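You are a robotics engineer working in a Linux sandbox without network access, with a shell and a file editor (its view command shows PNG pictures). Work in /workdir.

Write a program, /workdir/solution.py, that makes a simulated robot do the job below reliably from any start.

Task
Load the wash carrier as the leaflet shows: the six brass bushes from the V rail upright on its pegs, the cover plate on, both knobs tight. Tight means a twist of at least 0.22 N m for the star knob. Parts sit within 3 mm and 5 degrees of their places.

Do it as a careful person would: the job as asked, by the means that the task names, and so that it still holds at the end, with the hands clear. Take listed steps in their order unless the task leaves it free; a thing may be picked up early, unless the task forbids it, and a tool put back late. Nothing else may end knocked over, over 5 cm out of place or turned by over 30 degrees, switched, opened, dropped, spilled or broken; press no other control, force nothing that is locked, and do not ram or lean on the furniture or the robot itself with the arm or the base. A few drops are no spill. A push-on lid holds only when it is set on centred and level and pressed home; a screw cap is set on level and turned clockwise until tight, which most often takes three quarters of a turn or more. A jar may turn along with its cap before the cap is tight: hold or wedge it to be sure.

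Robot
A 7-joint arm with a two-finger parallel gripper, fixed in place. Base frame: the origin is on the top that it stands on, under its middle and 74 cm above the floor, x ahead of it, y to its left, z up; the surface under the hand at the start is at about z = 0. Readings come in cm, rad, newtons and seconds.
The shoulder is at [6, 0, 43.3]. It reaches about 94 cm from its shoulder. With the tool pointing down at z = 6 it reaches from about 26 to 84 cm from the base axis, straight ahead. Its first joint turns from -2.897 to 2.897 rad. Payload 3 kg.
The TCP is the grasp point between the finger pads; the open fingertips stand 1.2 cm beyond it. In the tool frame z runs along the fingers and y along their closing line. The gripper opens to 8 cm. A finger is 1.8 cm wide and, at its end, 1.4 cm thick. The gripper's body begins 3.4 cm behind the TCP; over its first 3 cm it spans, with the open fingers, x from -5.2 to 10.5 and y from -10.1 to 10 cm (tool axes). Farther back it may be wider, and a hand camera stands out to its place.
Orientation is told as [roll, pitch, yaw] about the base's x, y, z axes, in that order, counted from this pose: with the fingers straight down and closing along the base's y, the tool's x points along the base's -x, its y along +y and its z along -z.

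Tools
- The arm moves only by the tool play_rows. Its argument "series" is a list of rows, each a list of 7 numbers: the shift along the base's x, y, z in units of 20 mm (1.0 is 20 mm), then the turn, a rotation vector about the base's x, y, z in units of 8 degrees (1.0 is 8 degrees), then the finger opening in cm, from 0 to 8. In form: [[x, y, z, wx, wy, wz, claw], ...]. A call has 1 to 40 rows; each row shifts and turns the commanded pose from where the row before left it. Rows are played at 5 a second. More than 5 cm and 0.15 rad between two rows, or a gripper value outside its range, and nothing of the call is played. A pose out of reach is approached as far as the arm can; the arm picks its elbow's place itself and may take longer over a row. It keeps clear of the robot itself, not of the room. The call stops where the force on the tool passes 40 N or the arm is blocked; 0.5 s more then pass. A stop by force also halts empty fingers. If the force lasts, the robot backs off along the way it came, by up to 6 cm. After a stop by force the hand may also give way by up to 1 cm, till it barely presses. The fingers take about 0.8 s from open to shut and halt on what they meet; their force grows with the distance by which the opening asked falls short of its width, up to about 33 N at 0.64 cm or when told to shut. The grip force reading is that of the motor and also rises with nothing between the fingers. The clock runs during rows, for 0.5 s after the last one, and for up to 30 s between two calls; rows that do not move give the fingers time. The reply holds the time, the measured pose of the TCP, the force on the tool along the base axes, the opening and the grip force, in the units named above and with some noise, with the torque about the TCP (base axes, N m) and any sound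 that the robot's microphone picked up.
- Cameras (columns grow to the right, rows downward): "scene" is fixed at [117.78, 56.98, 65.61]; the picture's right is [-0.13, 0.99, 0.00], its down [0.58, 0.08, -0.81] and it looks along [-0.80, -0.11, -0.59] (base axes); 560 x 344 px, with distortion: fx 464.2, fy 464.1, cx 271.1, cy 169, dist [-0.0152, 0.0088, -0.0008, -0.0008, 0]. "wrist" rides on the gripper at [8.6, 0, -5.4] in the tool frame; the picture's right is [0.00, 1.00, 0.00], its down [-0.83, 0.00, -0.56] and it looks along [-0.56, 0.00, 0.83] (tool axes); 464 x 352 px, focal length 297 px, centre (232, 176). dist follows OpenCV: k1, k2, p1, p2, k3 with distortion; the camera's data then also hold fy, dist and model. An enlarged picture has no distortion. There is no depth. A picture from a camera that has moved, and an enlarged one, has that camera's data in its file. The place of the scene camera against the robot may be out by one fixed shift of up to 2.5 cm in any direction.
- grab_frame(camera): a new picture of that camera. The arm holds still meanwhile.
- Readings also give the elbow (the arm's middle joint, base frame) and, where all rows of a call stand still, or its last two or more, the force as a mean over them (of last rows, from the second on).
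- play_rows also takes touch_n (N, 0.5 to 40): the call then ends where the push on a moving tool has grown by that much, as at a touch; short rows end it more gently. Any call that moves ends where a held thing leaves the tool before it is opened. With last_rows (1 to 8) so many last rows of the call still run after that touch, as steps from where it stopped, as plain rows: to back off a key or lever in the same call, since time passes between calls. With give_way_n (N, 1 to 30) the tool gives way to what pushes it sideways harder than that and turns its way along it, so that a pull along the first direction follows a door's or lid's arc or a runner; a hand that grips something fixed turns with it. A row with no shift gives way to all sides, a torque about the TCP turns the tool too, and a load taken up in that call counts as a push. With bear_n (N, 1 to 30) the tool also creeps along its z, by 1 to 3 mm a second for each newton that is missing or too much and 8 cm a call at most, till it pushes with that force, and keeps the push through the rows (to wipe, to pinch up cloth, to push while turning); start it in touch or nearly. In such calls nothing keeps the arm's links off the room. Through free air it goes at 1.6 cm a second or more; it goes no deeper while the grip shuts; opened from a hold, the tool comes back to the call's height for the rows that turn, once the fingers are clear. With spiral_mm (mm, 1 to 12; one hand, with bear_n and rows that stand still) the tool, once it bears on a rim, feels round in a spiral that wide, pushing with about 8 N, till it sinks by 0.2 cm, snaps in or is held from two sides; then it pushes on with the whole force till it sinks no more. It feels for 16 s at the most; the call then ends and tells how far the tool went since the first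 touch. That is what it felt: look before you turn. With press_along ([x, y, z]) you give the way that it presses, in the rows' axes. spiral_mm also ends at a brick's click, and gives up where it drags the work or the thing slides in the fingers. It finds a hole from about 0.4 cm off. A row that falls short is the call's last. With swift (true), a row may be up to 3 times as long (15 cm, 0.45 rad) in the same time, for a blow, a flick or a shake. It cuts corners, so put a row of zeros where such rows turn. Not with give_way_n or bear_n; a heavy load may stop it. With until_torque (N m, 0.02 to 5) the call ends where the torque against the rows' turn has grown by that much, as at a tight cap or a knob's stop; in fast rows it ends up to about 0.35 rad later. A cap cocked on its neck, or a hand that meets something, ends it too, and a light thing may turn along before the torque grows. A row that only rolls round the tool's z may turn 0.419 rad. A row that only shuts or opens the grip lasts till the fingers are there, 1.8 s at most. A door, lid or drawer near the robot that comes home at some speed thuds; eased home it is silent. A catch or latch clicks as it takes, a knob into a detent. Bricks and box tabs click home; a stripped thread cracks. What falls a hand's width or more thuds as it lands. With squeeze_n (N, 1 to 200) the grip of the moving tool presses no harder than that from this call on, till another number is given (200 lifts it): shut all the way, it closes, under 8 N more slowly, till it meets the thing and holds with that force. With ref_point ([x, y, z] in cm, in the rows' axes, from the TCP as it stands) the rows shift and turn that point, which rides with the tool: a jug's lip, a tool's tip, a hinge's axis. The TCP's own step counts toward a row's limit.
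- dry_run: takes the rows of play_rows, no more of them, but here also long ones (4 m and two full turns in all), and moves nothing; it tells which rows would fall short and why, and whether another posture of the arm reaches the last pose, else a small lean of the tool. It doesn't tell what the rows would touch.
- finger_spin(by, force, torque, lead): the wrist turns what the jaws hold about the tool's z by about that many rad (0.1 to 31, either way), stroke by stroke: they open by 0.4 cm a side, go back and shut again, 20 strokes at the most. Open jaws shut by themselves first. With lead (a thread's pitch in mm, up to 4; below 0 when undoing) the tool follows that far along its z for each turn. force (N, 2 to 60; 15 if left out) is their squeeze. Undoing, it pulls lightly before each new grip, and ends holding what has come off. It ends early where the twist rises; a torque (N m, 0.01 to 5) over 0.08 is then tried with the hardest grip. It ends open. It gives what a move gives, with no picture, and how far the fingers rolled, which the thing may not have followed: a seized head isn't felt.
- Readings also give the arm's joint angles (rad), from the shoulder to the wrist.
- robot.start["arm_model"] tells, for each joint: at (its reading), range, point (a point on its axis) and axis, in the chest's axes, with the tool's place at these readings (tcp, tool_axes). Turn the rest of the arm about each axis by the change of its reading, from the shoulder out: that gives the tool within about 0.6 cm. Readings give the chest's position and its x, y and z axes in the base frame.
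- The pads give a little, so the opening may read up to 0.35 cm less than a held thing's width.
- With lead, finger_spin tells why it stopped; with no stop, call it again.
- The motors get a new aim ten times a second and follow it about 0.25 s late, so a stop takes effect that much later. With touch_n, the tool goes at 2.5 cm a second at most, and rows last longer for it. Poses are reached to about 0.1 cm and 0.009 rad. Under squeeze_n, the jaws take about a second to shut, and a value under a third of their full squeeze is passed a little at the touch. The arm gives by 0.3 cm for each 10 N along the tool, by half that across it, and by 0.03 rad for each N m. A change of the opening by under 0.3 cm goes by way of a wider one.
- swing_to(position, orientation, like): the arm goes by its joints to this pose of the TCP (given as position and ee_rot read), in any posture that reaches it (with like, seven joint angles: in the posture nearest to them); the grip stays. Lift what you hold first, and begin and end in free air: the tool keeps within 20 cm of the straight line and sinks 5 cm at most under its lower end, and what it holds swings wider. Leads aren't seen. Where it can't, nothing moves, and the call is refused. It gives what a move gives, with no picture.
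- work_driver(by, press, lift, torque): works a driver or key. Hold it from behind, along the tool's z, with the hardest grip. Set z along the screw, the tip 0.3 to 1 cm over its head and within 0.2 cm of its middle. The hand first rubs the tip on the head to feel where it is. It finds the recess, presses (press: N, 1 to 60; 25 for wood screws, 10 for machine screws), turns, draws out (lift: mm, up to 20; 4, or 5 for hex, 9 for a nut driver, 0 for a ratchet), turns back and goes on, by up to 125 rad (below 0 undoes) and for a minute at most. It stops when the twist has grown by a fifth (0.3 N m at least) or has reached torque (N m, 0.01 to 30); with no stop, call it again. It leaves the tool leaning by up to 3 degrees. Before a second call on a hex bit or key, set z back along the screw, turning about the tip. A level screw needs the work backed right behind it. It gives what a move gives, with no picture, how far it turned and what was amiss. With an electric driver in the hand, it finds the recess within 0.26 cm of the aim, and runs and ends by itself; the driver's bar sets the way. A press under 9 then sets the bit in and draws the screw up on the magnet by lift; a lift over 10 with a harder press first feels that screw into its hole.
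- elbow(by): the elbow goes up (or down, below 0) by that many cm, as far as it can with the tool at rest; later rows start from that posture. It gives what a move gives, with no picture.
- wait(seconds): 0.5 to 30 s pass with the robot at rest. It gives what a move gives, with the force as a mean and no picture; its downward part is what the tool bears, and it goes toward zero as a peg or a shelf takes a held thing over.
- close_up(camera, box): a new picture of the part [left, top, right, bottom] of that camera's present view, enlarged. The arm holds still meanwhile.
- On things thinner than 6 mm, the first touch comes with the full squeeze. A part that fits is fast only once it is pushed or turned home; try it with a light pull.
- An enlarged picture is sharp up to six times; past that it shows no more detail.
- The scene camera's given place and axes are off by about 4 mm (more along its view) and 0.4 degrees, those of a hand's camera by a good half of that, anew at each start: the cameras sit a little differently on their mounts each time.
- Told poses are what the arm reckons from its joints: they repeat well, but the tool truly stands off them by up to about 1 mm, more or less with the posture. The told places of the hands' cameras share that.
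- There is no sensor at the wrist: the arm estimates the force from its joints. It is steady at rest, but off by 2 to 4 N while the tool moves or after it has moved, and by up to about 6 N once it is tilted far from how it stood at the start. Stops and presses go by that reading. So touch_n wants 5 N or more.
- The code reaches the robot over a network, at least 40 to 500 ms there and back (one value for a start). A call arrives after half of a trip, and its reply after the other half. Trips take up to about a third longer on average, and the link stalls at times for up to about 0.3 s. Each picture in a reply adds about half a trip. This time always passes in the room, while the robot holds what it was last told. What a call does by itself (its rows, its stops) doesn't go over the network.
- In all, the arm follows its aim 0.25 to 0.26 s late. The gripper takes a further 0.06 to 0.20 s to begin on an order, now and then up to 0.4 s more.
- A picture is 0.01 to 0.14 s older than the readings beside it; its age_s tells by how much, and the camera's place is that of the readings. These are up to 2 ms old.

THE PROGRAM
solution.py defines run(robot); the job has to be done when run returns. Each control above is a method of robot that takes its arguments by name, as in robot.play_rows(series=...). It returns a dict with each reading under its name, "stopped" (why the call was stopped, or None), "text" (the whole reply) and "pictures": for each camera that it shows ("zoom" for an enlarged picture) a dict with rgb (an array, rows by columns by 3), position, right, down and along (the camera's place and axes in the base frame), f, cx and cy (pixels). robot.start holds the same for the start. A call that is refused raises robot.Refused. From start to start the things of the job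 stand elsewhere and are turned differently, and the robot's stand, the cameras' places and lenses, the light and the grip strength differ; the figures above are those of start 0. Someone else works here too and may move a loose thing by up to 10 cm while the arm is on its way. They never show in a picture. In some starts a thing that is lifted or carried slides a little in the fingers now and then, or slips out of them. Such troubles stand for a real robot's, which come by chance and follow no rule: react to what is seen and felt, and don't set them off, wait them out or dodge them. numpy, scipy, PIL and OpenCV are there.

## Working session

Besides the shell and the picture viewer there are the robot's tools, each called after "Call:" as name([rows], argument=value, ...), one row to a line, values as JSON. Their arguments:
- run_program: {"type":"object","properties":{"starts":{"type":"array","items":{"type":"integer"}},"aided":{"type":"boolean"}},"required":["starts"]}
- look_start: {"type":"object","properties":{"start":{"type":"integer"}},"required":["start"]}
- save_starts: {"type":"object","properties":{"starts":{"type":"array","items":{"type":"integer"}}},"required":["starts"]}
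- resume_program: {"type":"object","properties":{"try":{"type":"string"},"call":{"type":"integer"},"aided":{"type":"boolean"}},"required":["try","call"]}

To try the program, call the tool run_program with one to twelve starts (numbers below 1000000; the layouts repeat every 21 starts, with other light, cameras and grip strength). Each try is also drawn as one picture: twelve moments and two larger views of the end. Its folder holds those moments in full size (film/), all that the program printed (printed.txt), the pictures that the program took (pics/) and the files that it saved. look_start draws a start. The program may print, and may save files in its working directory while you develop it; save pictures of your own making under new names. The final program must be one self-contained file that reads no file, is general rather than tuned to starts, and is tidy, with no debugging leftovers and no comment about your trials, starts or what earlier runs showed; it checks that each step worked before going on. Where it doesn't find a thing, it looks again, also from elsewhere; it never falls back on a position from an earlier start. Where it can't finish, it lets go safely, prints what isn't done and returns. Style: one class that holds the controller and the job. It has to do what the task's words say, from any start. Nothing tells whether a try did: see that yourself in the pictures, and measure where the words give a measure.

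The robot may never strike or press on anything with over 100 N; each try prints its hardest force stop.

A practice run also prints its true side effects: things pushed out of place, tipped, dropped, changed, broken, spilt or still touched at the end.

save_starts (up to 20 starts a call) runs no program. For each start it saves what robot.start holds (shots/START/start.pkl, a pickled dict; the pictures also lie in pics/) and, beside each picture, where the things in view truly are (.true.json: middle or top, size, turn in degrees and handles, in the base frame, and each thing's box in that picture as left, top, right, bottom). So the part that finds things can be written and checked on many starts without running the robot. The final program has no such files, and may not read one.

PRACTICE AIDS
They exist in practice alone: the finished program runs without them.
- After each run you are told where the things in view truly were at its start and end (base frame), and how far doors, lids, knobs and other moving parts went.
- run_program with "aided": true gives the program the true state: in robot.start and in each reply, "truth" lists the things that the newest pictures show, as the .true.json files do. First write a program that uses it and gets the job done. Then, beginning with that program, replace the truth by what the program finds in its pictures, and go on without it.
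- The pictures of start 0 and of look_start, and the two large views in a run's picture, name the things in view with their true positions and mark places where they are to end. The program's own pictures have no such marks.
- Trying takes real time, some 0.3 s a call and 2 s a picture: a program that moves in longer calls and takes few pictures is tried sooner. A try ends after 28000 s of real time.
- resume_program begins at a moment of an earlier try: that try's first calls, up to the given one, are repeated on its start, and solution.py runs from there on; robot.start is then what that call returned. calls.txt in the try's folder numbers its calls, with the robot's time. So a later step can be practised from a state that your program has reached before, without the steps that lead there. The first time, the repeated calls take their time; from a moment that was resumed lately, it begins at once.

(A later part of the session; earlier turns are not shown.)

```bash
cd /workdir; cat src/30_find.py; cat src/dev_tail.py
```

```text
    # ------------------------------------------------------------------ finding things

    def find_rail(self):
        """Looks round from close to the robot for the carrier and the row of bushes beside it.

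        The rail's y points away from the carrier.
        """
        own = np.arctan2(*(self.tool[:2, 3] - self.shoulder[:2])[::-1])
        views = []
        for bearing, radius, height in ((own, 31, 52), (own / 2, 28, 46), (-np.sign(own) * 0.3, 28, 46)):
            around = flat(*self.shoulder[:2], bearing)
            for side in np.sign(wrap(self.heading(self.tool) - bearing) + 1e-6) * np.array([1, 0, -1]):
                if self.move(around @ tool_pose((radius, 0, height), side * 80 * DEG), speed=15.0, spin=0.7):
                    views.append(self.balance(self.picture()))
            if not views:
                continue
            carrier, carrier_score = self.match(self.chart(views, CARRIER_TOP, 'white', 'mat'), CARRIER_HALF, 0, 2.5)
            row, row_score = self.match(self.chart(views, RAIL_AXIS_HEIGHT, 'brass'), (3 * BUSH_PITCH - 0.5, 2.4), 0, 3,
                                        np.linalg.norm(CHART - carrier[:3, 3], axis=2) < 35)
            if row_score > 0.4 and carrier_score > 0.5:
                self.rail = row if place(inverse(row), carrier[:3, 3])[1] < 0 else row @ flat(0, 0, np.pi)
                return views
        raise RuntimeError('the rail and the carrier were not found')

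    def survey(self):
        """Looks at the table from above, from more places while something is missing, and notes what is where."""
        self.move(shifted(self.tool, UP * np.clip(42 - self.tool[2, 3], 0, 10)), speed=8.0)
        views = [] if self.calibrated else self.find_rail()
        for count, look in enumerate(self.survey_looks()):
            view = self.look_from(*look, cost=1.0)
            if view is not None:
                views.append(self.balance(view))
            if count and views:
                if not self.calibrated:
                    self.fit_rail(views)
                if self.read_table(views):
                    break
        self.need(self.carrier is not None and self.cover is not None, 'the carrier or the cover was not found')
        if not self.calibrated:
            self.calibrate()
            self.fit_rail(views)
            self.find_table_edge(views)
            self.read_table(views)
        if self.cover_on:
            self.check_cover()

    def survey_looks(self):
        """Where to look in turn: down on the table, and aslant under the edges of the robot's stand."""
        along = self.rail @ flat(0, 0, np.pi * (place(inverse(self.rail), self.shoulder)[0] > 0))
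        side = along[:3, 1] @ self.rail[:3, 1]
        across = yaw_of(self.rail) + np.array([1, -1, 0, 2]) * np.pi / 2
        down = [(place(along, (ahead, side * aside, 0)), 58, across)
                for ahead, aside in ((-14, -5), (28, -5), (-18, 12), (14, 10), (5, -22), (46, -12), (-34, -18))]
        aslant = [(place(flat(*STAND_MIDDLE, heading), (-STAND_HALF, 0, 0)), 38, heading + np.array([0, 0.4, -0.4]),
                   np.array([48, 38]) * DEG) for heading in yaw_of(along) + np.pi + np.array([0.5, -0.5])]
        return down[:3] + aslant + down[3:]

    def read_table(self, views):
        """Notes what the pictures show; tells whether all that is needed next was among it."""
        self.find_leaflet(views)
        found = self.find_cover(views) & self.find_carrier(views)
        if not found:
            return False
        self.find_bushes(views)
        self.knobs = []
        if self.bench is None:
            self.find_table_edge(views)
        knobs_show = self.find_knobs(views)
        self.find_free_table(views)
        if len(self.filled) + len(self.bushes) < len(PEGS):
            self.find_stray_bushes(views)
        return len(self.filled) + len(self.bushes) >= len(PEGS) and knobs_show

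    def fit_rail(self, views):
        row = lying(*self.rail[:2, 3], yaw_of(self.rail), RAIL_AXIS_HEIGHT)
        outline = functools.partial(self.flank_outline, half_length=2.5 * BUSH_PITCH + BUSH_LENGTH / 2)
        row, _ = self.best_of(views, [(outline, goldness)],
                              spread(row, span(1, 0.25), [0], span(2, 0.5), [0], span(0.04, 0.01)), 0.4)
        row, _ = self.fit(views, [(outline, goldness)], row, (1, 0, 1, 0, 0.05, 0), (0.6, 0.4))
        self.rail = flat(*row[:2, 3], np.arctan2(row[1, 2], row[0, 2]))

    def find_leaflet(self, views):
        """Finds the leaflet's stand behind the rail; if it doesn't show, it is taken to stand close behind it."""
        frames = spread(self.rail @ pose((0, 16, 0)), span(20, 2), span(12, 1.2), [0], [0], [0], span(0.44, 0.04))
        leaflet, score = self.best_of(views, [(self.leaflet_outline, whiteness)], frames, 1.2, 60.0)
        if score > 0.4:
            self.leaflet, _ = self.fit(views, [(self.leaflet_outline, whiteness)], leaflet, (2, 2, 0, 0, 0, 0.1),
                                       (1.5, 0.7))
        elif self.leaflet is None:
            self.leaflet = self.rail @ pose((0, 5, 0))

    def find_cover(self, views):
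        """Finds the cover, on the table or higher up, and notes whether it is seated on the carrier."""
        best, best_share = None, 0.45
        for height in (0.0, COVER_SEAT, 4.0):
            cover, score = self.match(self.chart(views, height + COVER_THICKNESS, 'blue'), COVER_HALF, 0, 2.5)
            if score > 0.4 and best_share < 0.7:
                cover, share = self.fit_cover(views, shifted(cover, UP * height), height > 0, (1.5, 0.8, 0.4))
                if share > best_share:
                    best, best_share = cover, share
        if best is not None:
            self.cover = best
        return best is not None

    def fit_cover(self, views, cover, raised, reaches=(0.8, 0.4, 0.2)):
        doubt = (1, 1, 1, 0.1, 0.1, 0.1) if raised else (1, 1, 0, 0, 0, 0.1)
        return self.fit(views, [(self.cover_outline, blueness)], cover, doubt, reaches,
                        [block(cover, (*np.negative(HANDLE_HALF), 0.8), (*HANDLE_HALF, HANDLE_TOP))])

    def find_carrier(self, views):
        """Finds the carrier, by the cover where that lies on it."""
        covered = self.cover is not None and self.cover[2, 3] > COVER_SEAT - 1.0
        if covered:
            carrier = level(self.cover)
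        else:
            carrier, score = self.match(self.chart(views, CARRIER_TOP, 'white', 'mat'), CARRIER_HALF, 0, 2.5)
            if score < 0.35:
                return False
        before = self.rail if self.carrier is None else self.carrier
        carrier = flat(*carrier[:2, 3], yaw_of(before) + wrap(yaw_of(carrier) - yaw_of(before), np.pi))
        seated = covered and self.is_seated(self.cover)
        if seated or self.carrier is None or not covered:
            self.carrier = carrier
        self.cover_on = seated
        return covered or self.fit_carrier(views, (1.2, 0.6, 0.3))

    def fit_carrier(self, views, reaches=(0.6, 0.3, 0.2), hidden_by=()):
        """Corrects the carrier's place by its outline; tells whether the outline was found."""
        carrier, share = self.fit(views, [(self.carrier_outline, whiteness)], self.carrier, (1, 1, 0, 0, 0, 0.1),
                                  reaches, self.solids(('table', 'carrier')) + list(hidden_by))
        if share > 0.55:
            self.carrier = carrier
        return share > 0.55

    def calibrate(self):
        """Finds how the wrist camera sits on its mount, from pictures of the carrier taken from all sides."""
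        middle, views = place(self.carrier, (0, 0, CARRIER_TOP)), []
        for side, distance, slant in ((1, 29, 0), (0, 33, 25), (-1, 27, 0), (2, 30, 20)):
            views.append(self.look_from(middle, distance, [yaw_of(self.carrier) + side * np.pi / 2],
                                        np.array([slant, slant + 10, slant - 12]) * DEG))
        views = [view for view in views if view is not None]
        self.need(len(views) > 1, 'the camera could not be taken round the carrier')
        carrier, share = self.fit(views, [(self.carrier_outline, whiteness)], self.carrier, (1, 1, 0, 0, 0, 0.1),
                                  (1.5, 0.8, 0.4, 0.2, 0.2), self.solids(('table', 'carrier')),
                                  (0.2, 0.2, 0.2, 0.004, 0.004, 0))
        self.need(share > 0.7, 'the carrier is not where it was')
        self.carrier = carrier
        self.calibrated = True

    def seat(self, peg):
        """The pose of a bush on a peg."""
        return self.carrier @ pose((*PEGS[peg], CARRIER_TOP + BUSH_LENGTH / 2))

    def find_bushes(self, views):
        """Notes which pegs bear a bush and where bushes lie in the rail."""
        if self.cover[2, 3] < COVER_SEAT - 1.0:
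            self.filled = [peg for peg in range(len(PEGS)) if self.bears_bush(views, peg)]
        along = span(RAIL_HALF_LENGTH, 0.2)
        points = place(self.rail, np.stack(np.meshgrid(along, span(1.6, 0.4), RAIL_AXIS_HEIGHT + 0.6), -1)[:, :, 0])
        brass = np.ones(len(along))
        for view in views:
            pixels = self.project(view, points)
            seen = self.sample(view['open'], pixels).min(0) > 0.99
            values = np.sort(self.sample(colour_classes(view['rgb'])['brass'], pixels), 0)[-3]
            brass = np.where(seen, np.minimum(brass, values), brass)
        stretches, _ = ndimage.label(ndimage.binary_closing(np.pad(brass > 0.4, 20), np.ones(13))[20:-20])
        self.bushes = []
        for (stretch,) in ndimage.find_objects(stretches):
            start, end = along[stretch][[0, -1]]
            count = int(round((end - start + 0.5) / BUSH_PITCH))
            for middle in (start + end) / 2 + BUSH_PITCH * (np.arange(count) - (count - 1) / 2):
                self.bushes.append(lying(*place(self.rail, (middle, 0, 0))[:2], yaw_of(self.rail), RAIL_AXIS_HEIGHT))
        self.bushes.sort(key=lambda bush: -np.linalg.norm(bush[:3, 3] - self.shoulder))

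    def bears_bush(self, views, peg):
        """Whether the rim of a bush shows where it would be on a peg."""
        rim = place(self.seat(peg), ring((BUSH_RADIUS + BUSH_BORE) / 2, BUSH_LENGTH / 2))
        views = [view for view in views if self.in_sight(view, rim).mean() > 0.8]
        if not views:
            return peg in self.filled
        view = max(views, key=lambda one: unit(self.eye(one)[:3, 3] - rim.mean(0))[2])
        return self.find_rim(view, self.seat(peg), 0.5) is not None

    def find_stray_bushes(self, views):
        """Takes a closer look at brass that shows neither in the rail nor on the pegs."""
        grown = [(frame, half + 0.6, radius)
                 for frame, half, radius in self.solids(('table', 'carrier', 'rail', 'plate'))]
        brass = ndimage.uniform_filter(np.maximum(self.chart(views, 4.0, 'brass', 'mat', grown), 0), 11)
        brass *= np.linalg.norm((CHART - self.shoulder)[..., :2], axis=2) < REACH
        for _ in range(3):
            cell = np.unravel_index(brass.argmax(), brass.shape)
            if brass[cell] < 0.08 or len(self.filled) + len(self.bushes) >= len(PEGS):
                return
            brass *= np.linalg.norm(CHART - CHART[cell], axis=2) > 6.5
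            view = self.look_from(CHART[cell] + UP * 4, 30)
            bush = None if view is None else self.recognise_bush(view, CHART[cell])
            if bush is not None and all(apart(bush, other)[0] > 4 for other in self.bushes):
                self.bushes.insert(0, bush)

    def recognise_bush(self, view, spot):
        """The pose of a bush that stands or lies near a spot, or None."""
        floor = CARRIER_TOP * (distance_to([block(self.carrier, (*np.negative(CARRIER_HALF), -1), (*CARRIER_HALF, 1))],
                                           spot[None])[0] < 0)
        steps = span(3.5, 0.25)
        upright, rim_score = self.best_of([view], [(self.rim_outline, shine)],
                                          spread(pose(spot + UP * (floor + BUSH_LENGTH / 2)), steps, steps), 0.25)
        if rim_score > 0.55:
            return self.fit([view], [(self.rim_outline, shine)], upright, (1, 1, 0, 0, 0, 0), (0.3, 0.2))[0]
        steps = span(3.2, 0.4)
        bush, score = max((self.best_of([view], [(self.flank_outline, goldness)],
                                        spread(lying(*spot[:2], yaw, floor + BUSH_RADIUS), steps, [0], steps), 0.6)
                           for yaw in np.arange(0, 180, 7.5) * DEG), key=lambda found: found[1])
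        if score > 0.5:
            return self.fit([view], [(self.flank_outline, goldness)], bush, (1, 0, 1, 0, 0.2, 0), (0.6, 0.4))[0]
        return None

    def find_table_edge(self, views):
        """Notes for each cell of the chart how far it lies inside the table's edge, as the floor may look like the mat.

        If the front edge doesn't show, it is taken to run along the rail past the carrier's outer corner. At the
        robot's end the table reaches at least as far as the robot's foot.
        """
        close = self.rail @ pose((0, place(inverse(self.rail) @ self.carrier, SURFACE['cover'])[:, 1].min(), 0))
        frames = spread(close, [0], span(10, 0.25) - 9, [0], [0], [0], span(0.05, 0.01))
        views = [{**view, 'open': self.uncovered(view, self.solids(('table', 'clutter')))} for view in views]
        edge, score = self.best_of(views, [(self.table_outline, brightness)], frames, 0.7, 15.0)
        cells, foot = place(inverse(edge if score > 0.25 else close), CHART), place(inverse(close), (0, 0, 0))[0]
        self.bench = np.minimum(cells[..., 1], (foot - cells[..., 0]) * np.sign(foot) + 10)

    def find_knobs(self, views):
        """Notes dark round spots on the mat or the seated cover as knobs; tells whether all of them are plain to see.

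        Each is checked later from close by.
        """
        on_table = (self.bench > -7) & (place(inverse(self.rail), CHART)[..., 1] < WALL_DISTANCE)
        levels = [(0.0, self.chart(views, 1.6, 'dark', 'mat', self.solids(('table', 'clutter'))),
                   on_table & (np.linalg.norm((CHART - self.shoulder)[..., :2], axis=2) < REACH))]
        plain = True
        if self.cover_on:
            top = COVER_SEAT + COVER_THICKNESS
            above = self.solids(('stand', 'table', 'clutter', 'rail', 'carrier', 'loaded', 'plate'))
            levels.append((top, self.chart(views, top + 1.6, 'dark', 'blue', above),
                           np.all(np.abs(place(inverse(self.cover), CHART))[..., :2] < COVER_HALF, 2)))
        for _ in range(len(STUDS) - len(self.knobs_on)):
            found = []
            for floor, dark, allowed in levels:
                for other in [knob[:3, 3] for knob in self.knobs] + self.false_knobs:
                    allowed &= np.linalg.norm(CHART + UP * floor - other, axis=2) > 3.0
                knob, score = self.match(dark, (0, 0), 1.7, 1.8, allowed)
                found.append((shifted(knob, UP * floor), score))
            knob, score = max(found, key=lambda one: one[1])
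            if score > 0.33:
                self.knobs.append(knob)
            plain &= score > 0.5
        return plain

    def find_free_table(self, views):
        """Notes where the bare mat shows, and, the first time, what else lies about."""
        solids = self.solids(('table', 'clutter'))
        self.mat = self.chart(views, 0.0, 'mat', solids=solids) > 0
        if self.clutter is not None:
            return
        grown = [(frame, half + 1.0, radius) for frame, half, radius in solids]
        mat, dark = (self.chart(views, 1.5, kind, solids=grown) for kind in ('mat', 'dark'))
        other = ndimage.binary_closing((mat < -0.3) & (dark < 0) & (self.bench > 0), iterations=2)
        blobs, count = ndimage.label(ndimage.binary_opening(other, iterations=2))
        taken = np.vstack([place(frame, SURFACE['cover']) for frame in (self.cover, self.carrier)])
        self.clutter = []
        for label in range(1, count + 1):
            centre, size, angle = cv2.minAreaRect(CHART[blobs == label][:, :2].astype(np.float32))
            half = np.array(size) / 2 + 0.5
            box = block(flat(*centre, angle * DEG), (*-half, 0), (*half, 5.5))
            if min(size) > 2.5 and max(size) < 35 and distance_to([box], taken).min() > 1.0:
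                self.clutter.append(box)

    def free_spots(self, radius):
        """Places on the bare mat with that much room round them, each with a cost, the best first."""
        bare = CELL * cv2.distanceTransform(ndimage.binary_closing(self.mat).astype(np.uint8), cv2.DIST_L2, 5)
        reach = np.linalg.norm((CHART - self.shoulder)[..., :2], axis=2)
        usable = (bare > radius) & (self.bench > radius + 1.5) & (reach > 22) & (reach < 77)
        spots = CHART[usable]
        room = np.minimum(distance_to(self.solids(('table',)), spots + UP * 0.4), bare[usable] + 1.0) - radius
        costs = (0.35 * np.maximum(5 - room, 0) + 0.25 * np.maximum(radius + 5 - self.bench[usable], 0)
                 + 0.04 * np.maximum(np.abs(reach[usable] - 50) - 14, 0)
                 + 0.02 * np.linalg.norm(spots - self.carrier[:3, 3], axis=1)
                 + 1.0 * (place(inverse(self.rail), spots)[:, 1] > 0))
        costs[room < 1.2] = np.inf
        found = []
        while len(found) < 24 and np.isfinite(costs).any():
            best = costs.argmin()
            found.append((spots[best, :2], costs[best]))
            costs[np.linalg.norm(spots - spots[best], axis=1) < 3.2] = np.inf
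        return found



import os, pickle, sys, time, traceback
np.set_printoptions(precision=2, suppress=True, linewidth=200)


class Proxy:
    def __init__(self, robot, calls):
        self.r, self.calls, self.start, self.Refused, self.truth = robot, calls, robot.start, robot.Refused, robot.start.get('truth')
        self.log = open('log.txt', 'a', buffering=1)

    def __getattr__(self, name):
        def call(**k):
            self.calls += 1
            f = sys._getframe(1); names = []
            while f and len(names) < 9:
                names.append(f.f_code.co_name); f = f.f_back
            self.who = [n for n in names if n not in ('play', 'move', 'picture', 'go', 'swing', 'as_view', '<lambda>', 'run', 'work', 'attempt', 'do_job')][:2]
            try:
                r = getattr(self.r, name)(**k)
            except self.Refused as e:
                print(self.calls, name, 'REFUSED', e, file=self.log); raise
            if name in ('grab_frame', 'close_up'):
                self.truth = r.get('truth')
            elif name == 'dry_run':
                if 'fall short' in r['text']: print(self.calls, 'dry', r['text'][:200], file=self.log)
            else:
                opt = {a: b for a, b in k.items() if a not in ('series', 'position', 'orientation', 'like')}
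                print(self.calls, '%.0fs' % r['time'], name[:5], '<'.join(self.who), opt or '', 'p', r['position'], 'r', np.array(r['ee_rot']) / DEG, 'f', r['wrist_force'], 'gap', r['finger_gap'], r['grip_force'], r['stopped'] or '',
                      *[l for l in r['text'].split('\n') if l.split(':')[0] not in r and not l.startswith(('joint', 'chest', 'elbow', 'ee_', 'pos')) and l.strip() and len(l) < 400 and 'truth' not in l], file=self.log)
            return r
        return call


class Dev(CarrierLoader):
    def pr(self, *a):
        print('   ', *a, file=self.robot.log)

    def as_view(self, picture):
        v = super().as_view(picture)
        R = self.robot
        with open('log.pkl', 'ab') as f:
            pickle.dump((f"{R.calls} {'<'.join(getattr(R, 'who', []) if 'who' in R.__dict__ else [])}",
                         {**v, 'rgb': picture['rgb'], 'open': v['open'].astype(bool), 'tool': self.tool, 'state': self.state(False)}, R.truth), f)
        return v

    def state(self, full=True):
        skip = ('robot', 'reply', 'view', 'tool', 'joints', 'gap', 'force', 'stopped') + (() if full else ('mat', 'hand_body'))
        return pickle.loads(pickle.dumps({k: v for k, v in self.__dict__.items() if k not in skip and not callable(v)}))

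    def mark(self, name):
        pickle.dump(self.state(), open(f'state_{self.robot.calls}.pkl', 'wb'))
        print(f'== {self.robot.calls} {name}', file=self.robot.log)

    def true(self, word, near):
        T = [t for t in self.robot.truth or [] if word in t['name']]
        if T:
            t = min(T, key=lambda t: np.linalg.norm(t['centre'] - near)); return 'true', t['centre'], t['yaw'], t.get('tilt')
        return ()

    def measure_held(self):
        before = self.held
        super().measure_held(); ok = self.held is not before; w = self.tool @ self.held
        self.pr('held', self.holding, ok, 'moved', self.held[:3, 3] - before[:3, 3], '%.1f' % (apart(before, self.held)[1] / DEG), 'at', w[:3, 3], '%.1f tilt %.1f' % (yaw_of(w) / DEG, tilt_of(w) / DEG), *self.true(self.holding, w[:3, 3]))
        return ok

    def look_at_knob(self, axes, shifts):
        a, k = super().look_at_knob(axes, shifts)
        self.pr('knob on stud', a[:2, 3], k[:3, 3], 'gap %.2f' % (k[2, 3] - KNOB_SEAT), *self.true('knob', k[:3, 3]), 'cover', *self.true('cover', k[:3, 3]))
        return a, k

    def best_of(self, views, parts, *a, **k):
        r = super().best_of(views, parts, *a, **k)
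        if sys._getframe(1).f_code.co_name != '<genexpr>': self.pr('best', sys._getframe(1).f_code.co_name, '%.2f' % r[1])
        return r

    def fit(self, views, parts, frame, *a, **k):
        r = super().fit(views, parts, frame, *a, **k)
        self.pr('fit', sys._getframe(1).f_code.co_name, '%.2f' % r[1], r[0][:3, 3], '%.2f' % (yaw_of(r[0]) / DEG), 'by', r[0][:3, 3] - frame[:3, 3])
        return r

    def plans(self, options, *a, **k):
        t = time.process_time(); r = super().plans(options, *a, **k)
        self.pr('plans', sys._getframe(1).f_code.co_name, len(options), len(r), '%.1fs' % (time.process_time() - t), *(['cost %.1f room %.1f' % (r[0]['cost'], r[0]['room']), r[0]['posture']] if r else []))
        return r

    def need(self, condition, setback):
        if not condition: self.pr('SETBACK', setback)
        CarrierLoader.need(condition, setback)


for _name in ('survey', 'calibrate', 'load_bush', 'put_cover_on', 'fetch_cover', 'seat_cover', 'put_knob_on', 'start_knob', 'run_down', 'tighten', 'let_go', 'park_knobs', 'tighten_knobs'):
    def _wrap(name):
        def method(self, *a, **k):
            self.mark(f'{name} {a if all(isinstance(x, int) for x in a) else ""}')
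            return getattr(CarrierLoader, name)(self, *a, **k)
        return method
    if hasattr(CarrierLoader, _name): setattr(Dev, _name, _wrap(_name))


def run(robot):
    proxy = Proxy(robot, 0)
    resumed = robot.start['time'] > 0
    if resumed:
        proxy.start = {**robot.start, 'pictures': robot.grab_frame(camera='wrist')['pictures']}
    m = Dev(proxy)
    if resumed:
        best = None
        for line in open('/workdir/resume.txt'):
            name, n = line.split(); f = f'/workdir/runs/{name}/state_{n}.pkl'
            s = pickle.load(open(f, 'rb'))
            if np.allclose(s['model_angles'], m.model_angles, atol=1e-3) and np.allclose(s['camera_on_tool'], m.camera_on_tool, atol=0.08): best = f, s, int(n)
        print('state', best[0]); m.__dict__.update({k: v for k, v in best[1].items() if k not in m.__dict__ or type(v) == type(m.__dict__[k]) or m.__dict__[k] is None or v is None}); proxy.calls = best[2] + 1
    try:
        exec(open('/workdir/dev_main.py').read(), {**globals(), 'm': m, 'resumed': resumed})
    except Exception:
        traceback.print_exc(file=sys.stdout, limit=-3)
```

```bash
cd /workdir; grep -n -i "setback\|need\b" runs/033_start57/log.txt | head; grep -n -i "setback\|need\b" runs/033_start58/log.txt | head; wc -l runs/033_start5[78]/log.txt
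```

```text
326:    SETBACK the cover does not lie on the bushes
377:    SETBACK the stud is out of reach
   608 runs/033_start57/log.txt
   668 runs/033_start58/log.txt
  1276 total
```

```bash
cd /workdir; sed -n 290,372p runs/033_start57/log.txt | cut -c1-260; echo ------; sed -n 350,430p runs/033_start58/log.txt | cut -c1-260
```

```text
    plans look_from 12 12 0.1s cost 1.2 room 18.7 [-0.07  0.14  0.03  2.55 -0.14  0.24 -2.88]
209 472s swing look_from<check_bushes  p [55.75, -1.06, 24.13] r [  0.    12.32 170.28] f [1.5, 2.1, -0.2] gap 7.19 0.1 
    fit fit_carrier 1.00 [54.96 -1.    0.  ] -9.36 by [0.04 0.   0.  ]
    best find_rim 1.00
    fit find_rim 0.93 [47.13  4.76  4.75] -9.36 by [0.03 0.   0.  ]
    best find_rim 0.99
    fit find_rim 0.76 [55.72  3.21  4.75] -9.36 by [-0.03  0.08  0.  ]
    best find_rim 0.98
    fit find_rim 0.79 [64.17  1.91  4.75] -9.36 by [0.02 0.07 0.  ]
    best find_rim 0.99
    fit find_rim 0.84 [45.69 -3.79  4.75] -9.36 by [0.01 0.04 0.  ]
    best find_rim 1.00
    fit find_rim 0.65 [54.3  -5.21  4.75] -9.36 by [0.15 0.11 0.  ]
    best find_rim 1.00
    fit find_rim 0.57 [62.78 -6.77  4.75] -9.36 by [-0.04  0.08  0.  ]
== 210 fetch_cover 
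211 474s play_ grip<open_to  p [55.76, -1.05, 24.1] r [  0.    12.2  170.28] f [1.3, 2.5, 0.5] gap 4.49 0.1 
212 478s swing reach_cover<fetch_cover  p [88.25, 8.07, 9.97] r [  0.11 -23.89  22.17] f [-1.9, 1.1, -0.7] gap 4.49 0.1 
    fit fit_cover 1.00 [88.27  8.01  0.  ] 22.14 by [-0.11 -0.11  0.  ]
215 481s play_ lower<reach_cover  p [88.15, 7.99, 6.47] r [  0.11 -23.89  22.17] f [-0.8, 0.7, 0.7] gap 4.49 0.0 
216 483s play_ lower<reach_cover {'touch_n': 13.0} p [88.2, 7.94, 3.96] r [ -0.4  -24.12  22.52] f [0.3, 0.9, 0.5] gap 4.49 0.1 
217 484s play_ grip<take  p [88.17, 7.96, 3.95] r [ -0.29 -24.12  22.4 ] f [-1.0, 0.3, 1.0] gap 1.78 33.1 
218 486s play_ fetch_cover<method  p [88.17, 8.02, 5.9] r [ -0.4  -24.12  22.4 ] f [-0.8, 2.1, -2.2] gap 1.78 33.6 
219 494s play_ fetch_cover<method  p [55.1, -1.09, 18.15] r [  0.23 -24.41 170.17] f [0.9, 3.5, -1.0] gap 1.78 32.8 
== 219 seat_cover ()
    fit measure_held 0.76 [54.96 -1.08 14.16] 170.26 by [-0.01 -0.   -0.04]
    held cover True moved [0.01 0.   0.04] 0.2 at [54.96 -1.08 14.16] 170.3 tilt 0.5 true [54.9, -1.1, 16.4] -10.0 1
221 496s play_ lower<set_down  p [55.15, -0.99, 15.07] r [  0.11 -23.66 170.57] f [-0.4, 3.0, -2.9] gap 1.78 33.0 
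222 499s play_ lower<set_down {'touch_n': 13.0} p [55.07, -0.99, 12.35] r [ -0.23 -23.49 170.68] f [-0.9, 2.4, -2.4] gap 1.78 32.9 stopped in row 8: the force on the tool changed by as much as was asked; the commanded pose now lies on the row's line, as far al
    fit measure_held 0.86 [55.02 -0.98  8.37] 170.62 by [ 0.02 -0.02  0.02]
    held cover True moved [ 0.01  0.01 -0.02] 0.8 at [55.02 -0.98  8.37] 170.6 tilt 1.3 true [54.9, -1.0, 10.6] -9.0 1
224 502s play_ grip<release  p [55.06, -0.94, 12.33] r [ -0.29 -23.78 170.68] f [-0.8, 2.1, -0.6] gap 4.49 0.1 
225 504s play_ seat_cover<method  p [55.03, -1.04, 20.33] r [ -0.29 -23.72 170.74] f [0.1, 2.2, 0.4] gap 4.49 0.0 
    plans look_from 12 12 0.1s cost 0.9 room 21.2 [-0.04 -0.03  0.02  2.53 -0.07  0.42 -2.93]
226 506s swing look_from<check_cover  p [55.74, -1.05, 30.76] r [ -0.11  12.38 170.4 ] f [1.8, 1.6, -1.2] gap 4.49 0.1 
    fit fit_cover 1.00 [55.01 -0.9   8.37] 170.67 by [0.04 0.09 0.27]
    SETBACK the cover does not lie on the bushes
== 227 let_go ()
228 508s play_ grip<release  p [55.77, -1.06, 30.75] r [ -0.11  12.26 170.4 ] f [1.1, 1.7, -1.5] gap 5.98 0.2 
229 509s play_ let_go<method {'touch_n': 20} p [55.77, -1.06, 30.75] r [ -0.11  12.26 170.4 ] f [1.5, 1.8, -1.2] gap 5.98 0.0 
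== 229 survey ()
230 512s play_ survey<method  p [55.74, -1.02, 40.75] r [ -0.11  12.2  170.4 ] f [-1.9, 1.6, -2.1] gap 5.98 0.0 
    plans look_from 12 10 0.1s cost 0.6 room 15.7 [ 0.48 -0.58  0.2   2.46 -0.27  1.55 -0.89]
231 516s swing look_from<survey  p [33.98, 15.2, 49.11] r [ 0.   27.27 90.18] f [2.6, 1.0, -0.8] gap 5.98 0.2 
    plans look_from 12 10 0.1s cost 0.6 room 25.0 [ 0.43  0.72 -0.15  0.89 -0.36  1.68 -1.28]
233 520s swing look_from<survey  p [76.03, 15.41, 49.06] r [ 0.   27.33 90.41] f [1.6, 0.0, -0.7] gap 5.98 0.1 
    best find_leaflet 0.96
    fit find_leaflet 0.86 [46.04 22.36  0.  ] 0.91 by [ 0.24 -0.43  0.  ]
    fit fit_cover 0.92 [55.03 -0.82  8.41] 170.85 by [0.03 0.18 0.31]
== 234 put_cover_on ()
    plans look_from 24 23 0.1s cost 0.4 room 23.5 [ 0.08  0.09 -0.03  2.18 -0.22  1.12 -0.59]
235 526s swing look_from<locate_cover  p [55.66, -0.3, 33.8] r [ 0.11 17.3  44.29] f [3.1, 1.6, 1.1] gap 5.98 0.1 
    fit fit_cover 0.37 [52.54  2.53  0.  ] 171.18 by [ 1.04 -0.97  0.  ]
    fit fit_cover 0.97 [54.98 -0.88  8.38] 170.72 by [-0.02  0.12  0.28]
    fit fit_cover 0.98 [54.98 -0.88  8.38] 170.72 by [ 0.  0. -0.]
    plans put_cover_on 120 50 1.8s cost 0.3 room 1.8 [ 0.23  0.31 -0.22  2.44  0.16  0.38  0.03]
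== 236 fetch_cover 
237 532s play_ grip<open_to  p [55.68, -0.29, 33.8] r [ 0.11 17.3  44.29] f [3.8, 1.2, -0.3] gap 4.49 0.1 
238 534s swing reach_cover<fetch_cover  p [54.89, -0.88, 18.37] r [-0.29 -1.32 -9.4 ] f [-0.7, 0.6, 1.3] gap 4.49 0.1 
    fit fit_cover 0.98 [54.93 -0.92  8.36] 170.67 by [-0.05 -0.04 -0.03]
241 537s play_ lower<reach_cover  p [54.82, -0.93, 14.89] r [ 0.   -1.6  -9.34] f [-0.4, 1.5, -0.6] gap 4.49 0.1 
242 539s play_ lower<reach_cover {'touch_n': 13.0} p [54.79, -0.92, 12.37] r [ 0.29 -1.2  -9.22] f [0.4, 2.1, -1.1] gap 4.49 0.0 
243 541s play_ grip<take  p [54.76, -0.95, 12.29] r [ 0.29 -0.8  -9.4 ] f [-2.0, -2.7, 0.6] gap 1.78 32.8 
244 543s play_ fetch_cover<method  p [54.85, -0.85, 14.26] r [ 0.29 -1.2  -9.11] f [-1.2, 0.4, -5.3] gap 1.78 33.7 
245 545s play_ fetch_cover<method  p [54.93, -1.02, 18.25] r [-0.11 -0.11 -9.22] f [0.3, 0.8, -4.2] gap 1.78 33.0 
== 245 seat_cover ()
    fit measure_held 0.95 [54.98 -1.01 14.22] -9.26 by [-0.06  0.03 -0.09]
    held cover True moved [0.06 0.02 0.09] 0.6 at [54.98 -1.01 14.22] -9.3 tilt 0.5 true [55.0, -1.1, 16.4] -9.0 0
247 547s play_ lower<set_down  p [54.89, -1.07, 15.03] r [ 0.29  0.11 -9.63] f [0.4, 0.7, -3.1] gap 1.78 33.3 
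248 550s play_ lower<set_down {'touch_n': 13.0} p [54.97, -1.0, 12.75] r [ 0.29  0.11 -9.63] f [1.2, 1.0, -2.1] gap 1.78 32.5 stopped in row 8: the force on the tool changed by as much as was asked; the commanded pose now lies on the row's line, as far along a
    fit measure_held 0.95 [55.03 -0.98  8.72] -9.55 by [-0.08  0.   -0.  ]
    held cover True moved [-0.02 -0.01  0.  ] 0.2 at [55.03 -0.98  8.72] -9.6 tilt 0.1 true [55.1, -1.0, 10.9] -10.0 0
250 555s play_ press_home<seat_cover {'bear_n': 12, 'spiral_mm': 3, 'press_along': [0, 0, -1]} p [54.89, -1.02, 12.12] r [ 0.11  0.   -9.57] f [0.2, 2.1, -2.9] gap 1.78 32.9 stopped in row 2: it sank and bears again, or is held from two sides; the commanded po
    fit measure_held 0.96 [54.94 -1.01  8.1 ] -9.57 by [-0.11  0.02  0.01]
    held cover True moved [ 0.01 -0.   -0.01] 0.1 at [54.94 -1.01  8.1 ] -9.6 tilt 0.1 true [55.0, -1.1, 10.3] -10.0 0
252 558s play_ grip<release  p [54.92, -1.02, 12.12] r [ 0.11 -0.11 -9.68] f [-0.3, 0.7, -0.5] gap 4.49 0.0 
253 560s play_ seat_cover<method  p [54.89, -1.1, 20.1] r [ 0.11  0.   -9.57] f [-1.3, 2.2, -1.1] gap 4.49 0.0 
    plans look_from 12 12 0.1s cost 0.3 room 20.2 [-0.02  0.4  -0.04  1.81  0.06  1.4   0.08]
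254 562s swing look_from<check_cover  p [59.99, -1.91, 30.23] r [ 0.   27.33 -9.63] f [0.3, 2.2, -1.7] gap 4.49 0.1 
    fit fit_cover 1.00 [55.01 -0.95  8.12] -9.54 by [0.04 0.05 0.02]
== 255 put_knob_on (0,)
    plans look_from 32 3 0.1s cost 8.1 room 2.2 [ 0.34  0.09 -0.74  2.93 -2.73 -0.2  -0.03]
256 568s swing look_from<locate_knob  p [21.26, -2.71, 17.17] r [  0.11  -2.81 134.99] f [0.5, 1.3, 2.1] gap 4.49 0.0 
------
    fit recognise_knob 1.00 [63.52  6.07  0.  ] 49.50 by [0.02 0.07 0.  ]
    fit recognise_knob 0.87 [63.36  6.29  0.1 ] -10.26 by [ 0.92 -0.92 -0.6 ]
    fit recognise_knob 0.25 [63.23  7.82  1.85] 7.28 by [-0.04 -0.09  0.05]
    fit recognise_knob 0.66 [63.52  6.07  3.  ] 169.51 by [0.02 0.07 0.8 ]
249 442s play_ grip<open_to  p [60.01, 9.56, 16.68] r [  0.11  27.27 134.87] f [1.8, -1.8, 0.9] gap 5.59 0.1 
    plans knob_plans 688 60 4.1s cost 0.8 room 1.5 [-0.12  0.63  0.2   2.07 -0.27  0.46 -1.27]
250 449s swing pick_knob<put_knob_on  p [63.58, 6.1, 12.5] r [ 0.   0.  89.5] f [-0.9, 1.5, 0.9] gap 5.59 0.0 
252 454s play_ pick_knob<put_knob_on {'touch_n': 20} p [63.45, 6.08, 3.58] r [ 0.    0.11 89.5 ] f [-0.5, 0.3, -0.4] gap 5.59 0.1 
    fit recognise_knob 0.99 [63.53  6.01  0.23] 49.55 by [ 0.   -0.2   0.23]
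254 456s play_ pick_knob<put_knob_on {'touch_n': 13.0} p [63.51, 6.31, 1.45] r [ 0.    0.11 89.5 ] f [-0.5, 1.3, -0.2] gap 5.59 0.1 
255 458s play_ grip<take  p [63.51, 6.31, 1.46] r [ 0.    0.11 89.5 ] f [-0.6, 1.6, 0.7] gap 3.41 29.0 
256 461s play_ pick_knob<put_knob_on  p [63.52, 6.0, 12.49] r [ 0.    0.11 89.5 ] f [-1.2, 1.4, -2.7] gap 3.41 28.9 
== 256 start_knob (0,)
    plans start_knob 16 16 0.3s cost 4.8 room 2.2 [ 0.34  0.31 -0.77  2.71 -2.34 -0.3  -1.19]
257 464s swing start_knob<method  p [67.91, 2.92, 54.66] r [-43.03  45.72 121.41] f [1.8, 0.6, 0.3] gap 3.39 29.1 
258 swing_to REFUSED it found no way there; nothing moved
259 dry would fall short: row 15, 16 (row 15: the arm would meet the robot's body; short by 3.4 cm and 0.087 rad; another posture of the arm reaches the last pose)
260 swing_to REFUSED it found no way there; nothing moved
261 dry would fall short: row 15, 16 (row 15: the arm would meet the robot's body; short by 4.3 cm and 0.122 rad; another posture of the arm reaches the last pose)
262 swing_to REFUSED it found no way there; nothing moved
263 dry would fall short: row 15, 16 (row 15: the arm would meet the robot's body; short by 3.0 cm and 0.07 rad; another posture of the arm reaches the last pose)
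264 swing_to REFUSED it found no way there; nothing moved
266 470s play_ start_knob<method  p [37.8, -4.68, 18.15] r [   5.1     8.02 -145.53] f [0.1, 0.4, 0.2] gap 3.35 29.1 
267 swing_to REFUSED it found no way there; nothing moved
268 dry would fall short: row 8, 9 (row 8: the arm would meet the robot's body; short by 2.1 cm and 0.175 rad; another posture of the arm reaches the last pose)
269 swing_to REFUSED it found no way there; nothing moved
270 dry would fall short: row 4, 5 (row 4: the arm would meet the robot's body; short by 0.4 cm and 0.017 rad; another posture of the arm reaches the last pose)
    SETBACK the stud is out of reach
== 270 let_go ()
271 472s play_ put_back<let_go {'touch_n': 20} p [37.81, -4.66, 18.17] r [   5.1     8.02 -145.53] f [-0.9, -0.5, -0.4] gap 3.35 28.7 
    plans stand 0 0 0.0s
    plans stand 384 60 5.0s cost 0.9 room 1.5 [-0.22  0.74  0.13  1.92 -0.18  0.49 -3.11]
272 479s swing stand<put_back  p [61.01, -4.98, 16.43] r [  -0.11    0.   -179.79] f [0.5, 0.9, -0.3] gap 3.35 28.9 
273 481s swing stand<put_back  p [66.93, -5.47, 10.47] r [  -0.11    0.   -179.79] f [-2.0, 2.7, 1.8] gap 3.35 28.9 
    fit measure_held 0.94 [67.37 -5.46  9.24] -163.70 by [0.38 0.01 0.27]
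    held knob True moved [ 0.4  -0.01 -0.23] 0.0 at [67.37 -5.46  9.24] -179.8 tilt 0.2 true [67.3, -5.5, 10.1] 16.0 1
277 484s play_ lower<set_down  p [66.66, -5.54, 3.71] r [  0.11   0.29 179.74] f [-1.3, -0.7, 2.9] gap 3.35 29.1 
278 486s play_ lower<set_down {'touch_n': 13.0} p [66.59, -5.56, 1.43] r [   0.11    0.06 -179.79] f [-3.7, -0.2, 10.4] gap 3.35 29.0 
279 487s play_ grip<release  p [66.59, -5.57, 1.43] r [   0.11    0.17 -179.79] f [-1.6, 0.7, 0.1] gap 4.06 0.1 
280 489s wait stand<put_back {'seconds': 1.0} p [66.59, -5.57, 1.43] r [   0.11    0.17 -179.79] f [-1.5, 1.6, 0.5] gap 4.06 0.0 
281 490s play_ grip<release  p [66.59, -5.57, 1.43] r [   0.11    0.17 -179.79] f [-1.5, 1.8, 0.9] gap 5.55 0.1 
282 493s play_ stand<put_back  p [66.44, -5.49, 12.85] r [  0.    -0.11 179.68] f [-0.5, 0.7, -0.4] gap 5.55 0.1 
283 494s play_ grip<release  p [66.45, -5.48, 12.84] r [  0.    -0.11 179.68] f [-1.0, 0.9, -0.7] gap 7.05 0.0 
284 499s play_ let_go<method {'touch_n': 20} p [66.47, -5.4, 22.8] r [ -0.11  -0.11 179.68] f [-1.6, -0.3, -1.3] gap 7.05 0.0 
== 284 survey ()
285 501s play_ survey<method  p [66.44, -5.43, 32.8] r [ -0.11  -0.11 179.68] f [0.1, 0.9, 1.2] gap 7.05 0.0 
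    plans look_from 12 10 0.1s cost 0.7 room 15.7 [ 0.49 -0.58  0.19  2.46 -0.27  1.55 -0.89]
286 505s swing look_from<survey  p [34.05, 14.98, 49.2] r [ 0.11 27.33 89.78] f [-0.4, 2.3, 0.9] gap 7.05 0.1 
    plans look_from 12 10 0.0s cost 0.5 room 25.0 [ 0.42  0.71 -0.15  0.9  -0.36  1.68 -1.28]
288 509s swing look_from<survey  p [76.07, 14.85, 49.18] r [-0.11 27.27 89.9 ] f [-3.8, 0.6, 1.2] gap 7.05 0.1 
    best find_leaflet 0.86
    fit find_leaflet 0.93 [46.06 29.88  0.  ] 1.01 by [0.01 0.14 0.  ]
    fit fit_cover 0.10 [43.68 -7.62  0.  ] 0.01 by [-0.32 -0.62  0.  ]
    fit fit_cover 0.99 [44.53 -5.55  8.24] 0.03 by [ 0.03 -0.05  0.14]
    plans look_from 12 12 0.1s cost 0.6 room 21.3 [ 0.17 -0.22 -0.03  2.68 -0.65  0.86 -0.95]
290 515s swing look_from<check_cover  p [44.63, -0.56, 30.44] r [-0.17 27.27 89.78] f [0.5, 0.7, 0.8] gap 7.05 0.0 
    fit fit_cover 1.00 [44.56 -5.55  8.11] -0.00 by [ 0.03  0.   -0.13]
== 291 put_knob_on (0,)
    plans look_from 32 32 0.2s cost 0.3 room 6.6 [ 0.09  0.63 -0.01  1.9  -0.7   0.79 -0.94]
292 518s swing look_from<locate_knob  p [67.02, -0.54, 16.71] r [ 0.   27.5  90.01] f [-1.7, 1.1, 1.6] gap 7.05 0.1 
    fit recognise_knob 1.00 [67.06 -5.49  0.02] 16.18 by [0.06 0.01 0.02]
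    fit recognise_knob 0.82 [67.29 -5.1   0.32] -103.63 by [-0.93 -0.66 -0.39]
    fit recognise_knob 0.21 [68.53 -4.4   1.57] -74.67 by [-0.23  0.04 -0.23]
    fit recognise_knob 0.69 [67.06 -5.49  3.02] -163.82 by [0.06 0.01 0.82]
295 522s play_ grip<open_to  p [67.03, -0.55, 16.7] r [-0.11 27.5  90.01] f [0.5, -0.8, 0.9] gap 5.55 0.0 
    plans knob_plans 1000 60 5.0s cost 0.6 room 1.3 [-0.4   0.72  0.3   1.93 -0.38  0.55 -3.26]
296 532s swing pick_knob<put_knob_on  p [67.06, -5.46, 12.47] r [   0.11    0.11 -163.92] f [-1.6, 0.4, 1.7] gap 5.55 0.0 
298 536s play_ pick_knob<put_knob_on {'touch_n': 20} p [67.05, -5.47, 3.54] r [  -0.11   -0.17 -163.92] f [0.6, 1.4, 0.9] gap 5.55 0.2 
    fit recognise_knob 0.92 [67.02 -5.5   0.19] 16.06 by [ 0.25 -0.01  0.19]
300 538s play_ pick_knob<put_knob_on {'touch_n': 13.0} p [66.8, -5.59, 1.52] r [   0.11    0.11 -163.92] f [1.4, -1.5, 1.2] gap 5.55 0.1 
301 540s play_ grip<take  p [66.81, -5.6, 1.53] r [   0.11    0.11 -163.92] f [1.3, 1.2, 1.4] gap 3.46 29.1 
302 543s play_ pick_knob<put_knob_on  p [67.05, -5.42, 12.47] r [  -0.23   -0.17 -163.29] f [0.7, 2.3, -1.2] gap 3.46 29.0 
== 302 start_knob (0,)
    plans start_knob 16 16 0.2s cost 4.9 room 1.9 [ 0.37  0.31 -0.81  2.71 -2.32 -0.31 -2.78]
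303 546s swing start_knob<method  p [67.66, -3.85, 54.05] r [  57.98   14.9  -112.41] f [2.3, 0.6, -0.2] gap 3.46 28.9 
304 swing_to REFUSED it found no way there; nothing moved
305 dry would fall short: row 14, 15, 16 (row 14: joint 7 at its end (1 is at the shoulder); short by 3.8 cm and 0.087 rad; another posture of the arm reaches the last pose)
306 swing_to REFUSED it found no way there; nothing moved
307 dry would fall short: row 14, 15, 16 (row 14: the arm would meet the robot's body; short by 1.1 cm and 0.035 rad; another posture of the arm reaches the last pose)
308 swing_to REFUSED it found no way there; nothing moved
309 dry would fall short: row 15, 16 (row 15: the arm would meet the robot's body; short by 3.6 cm and 0.087 rad; another posture of the arm reaches the last pose)
```

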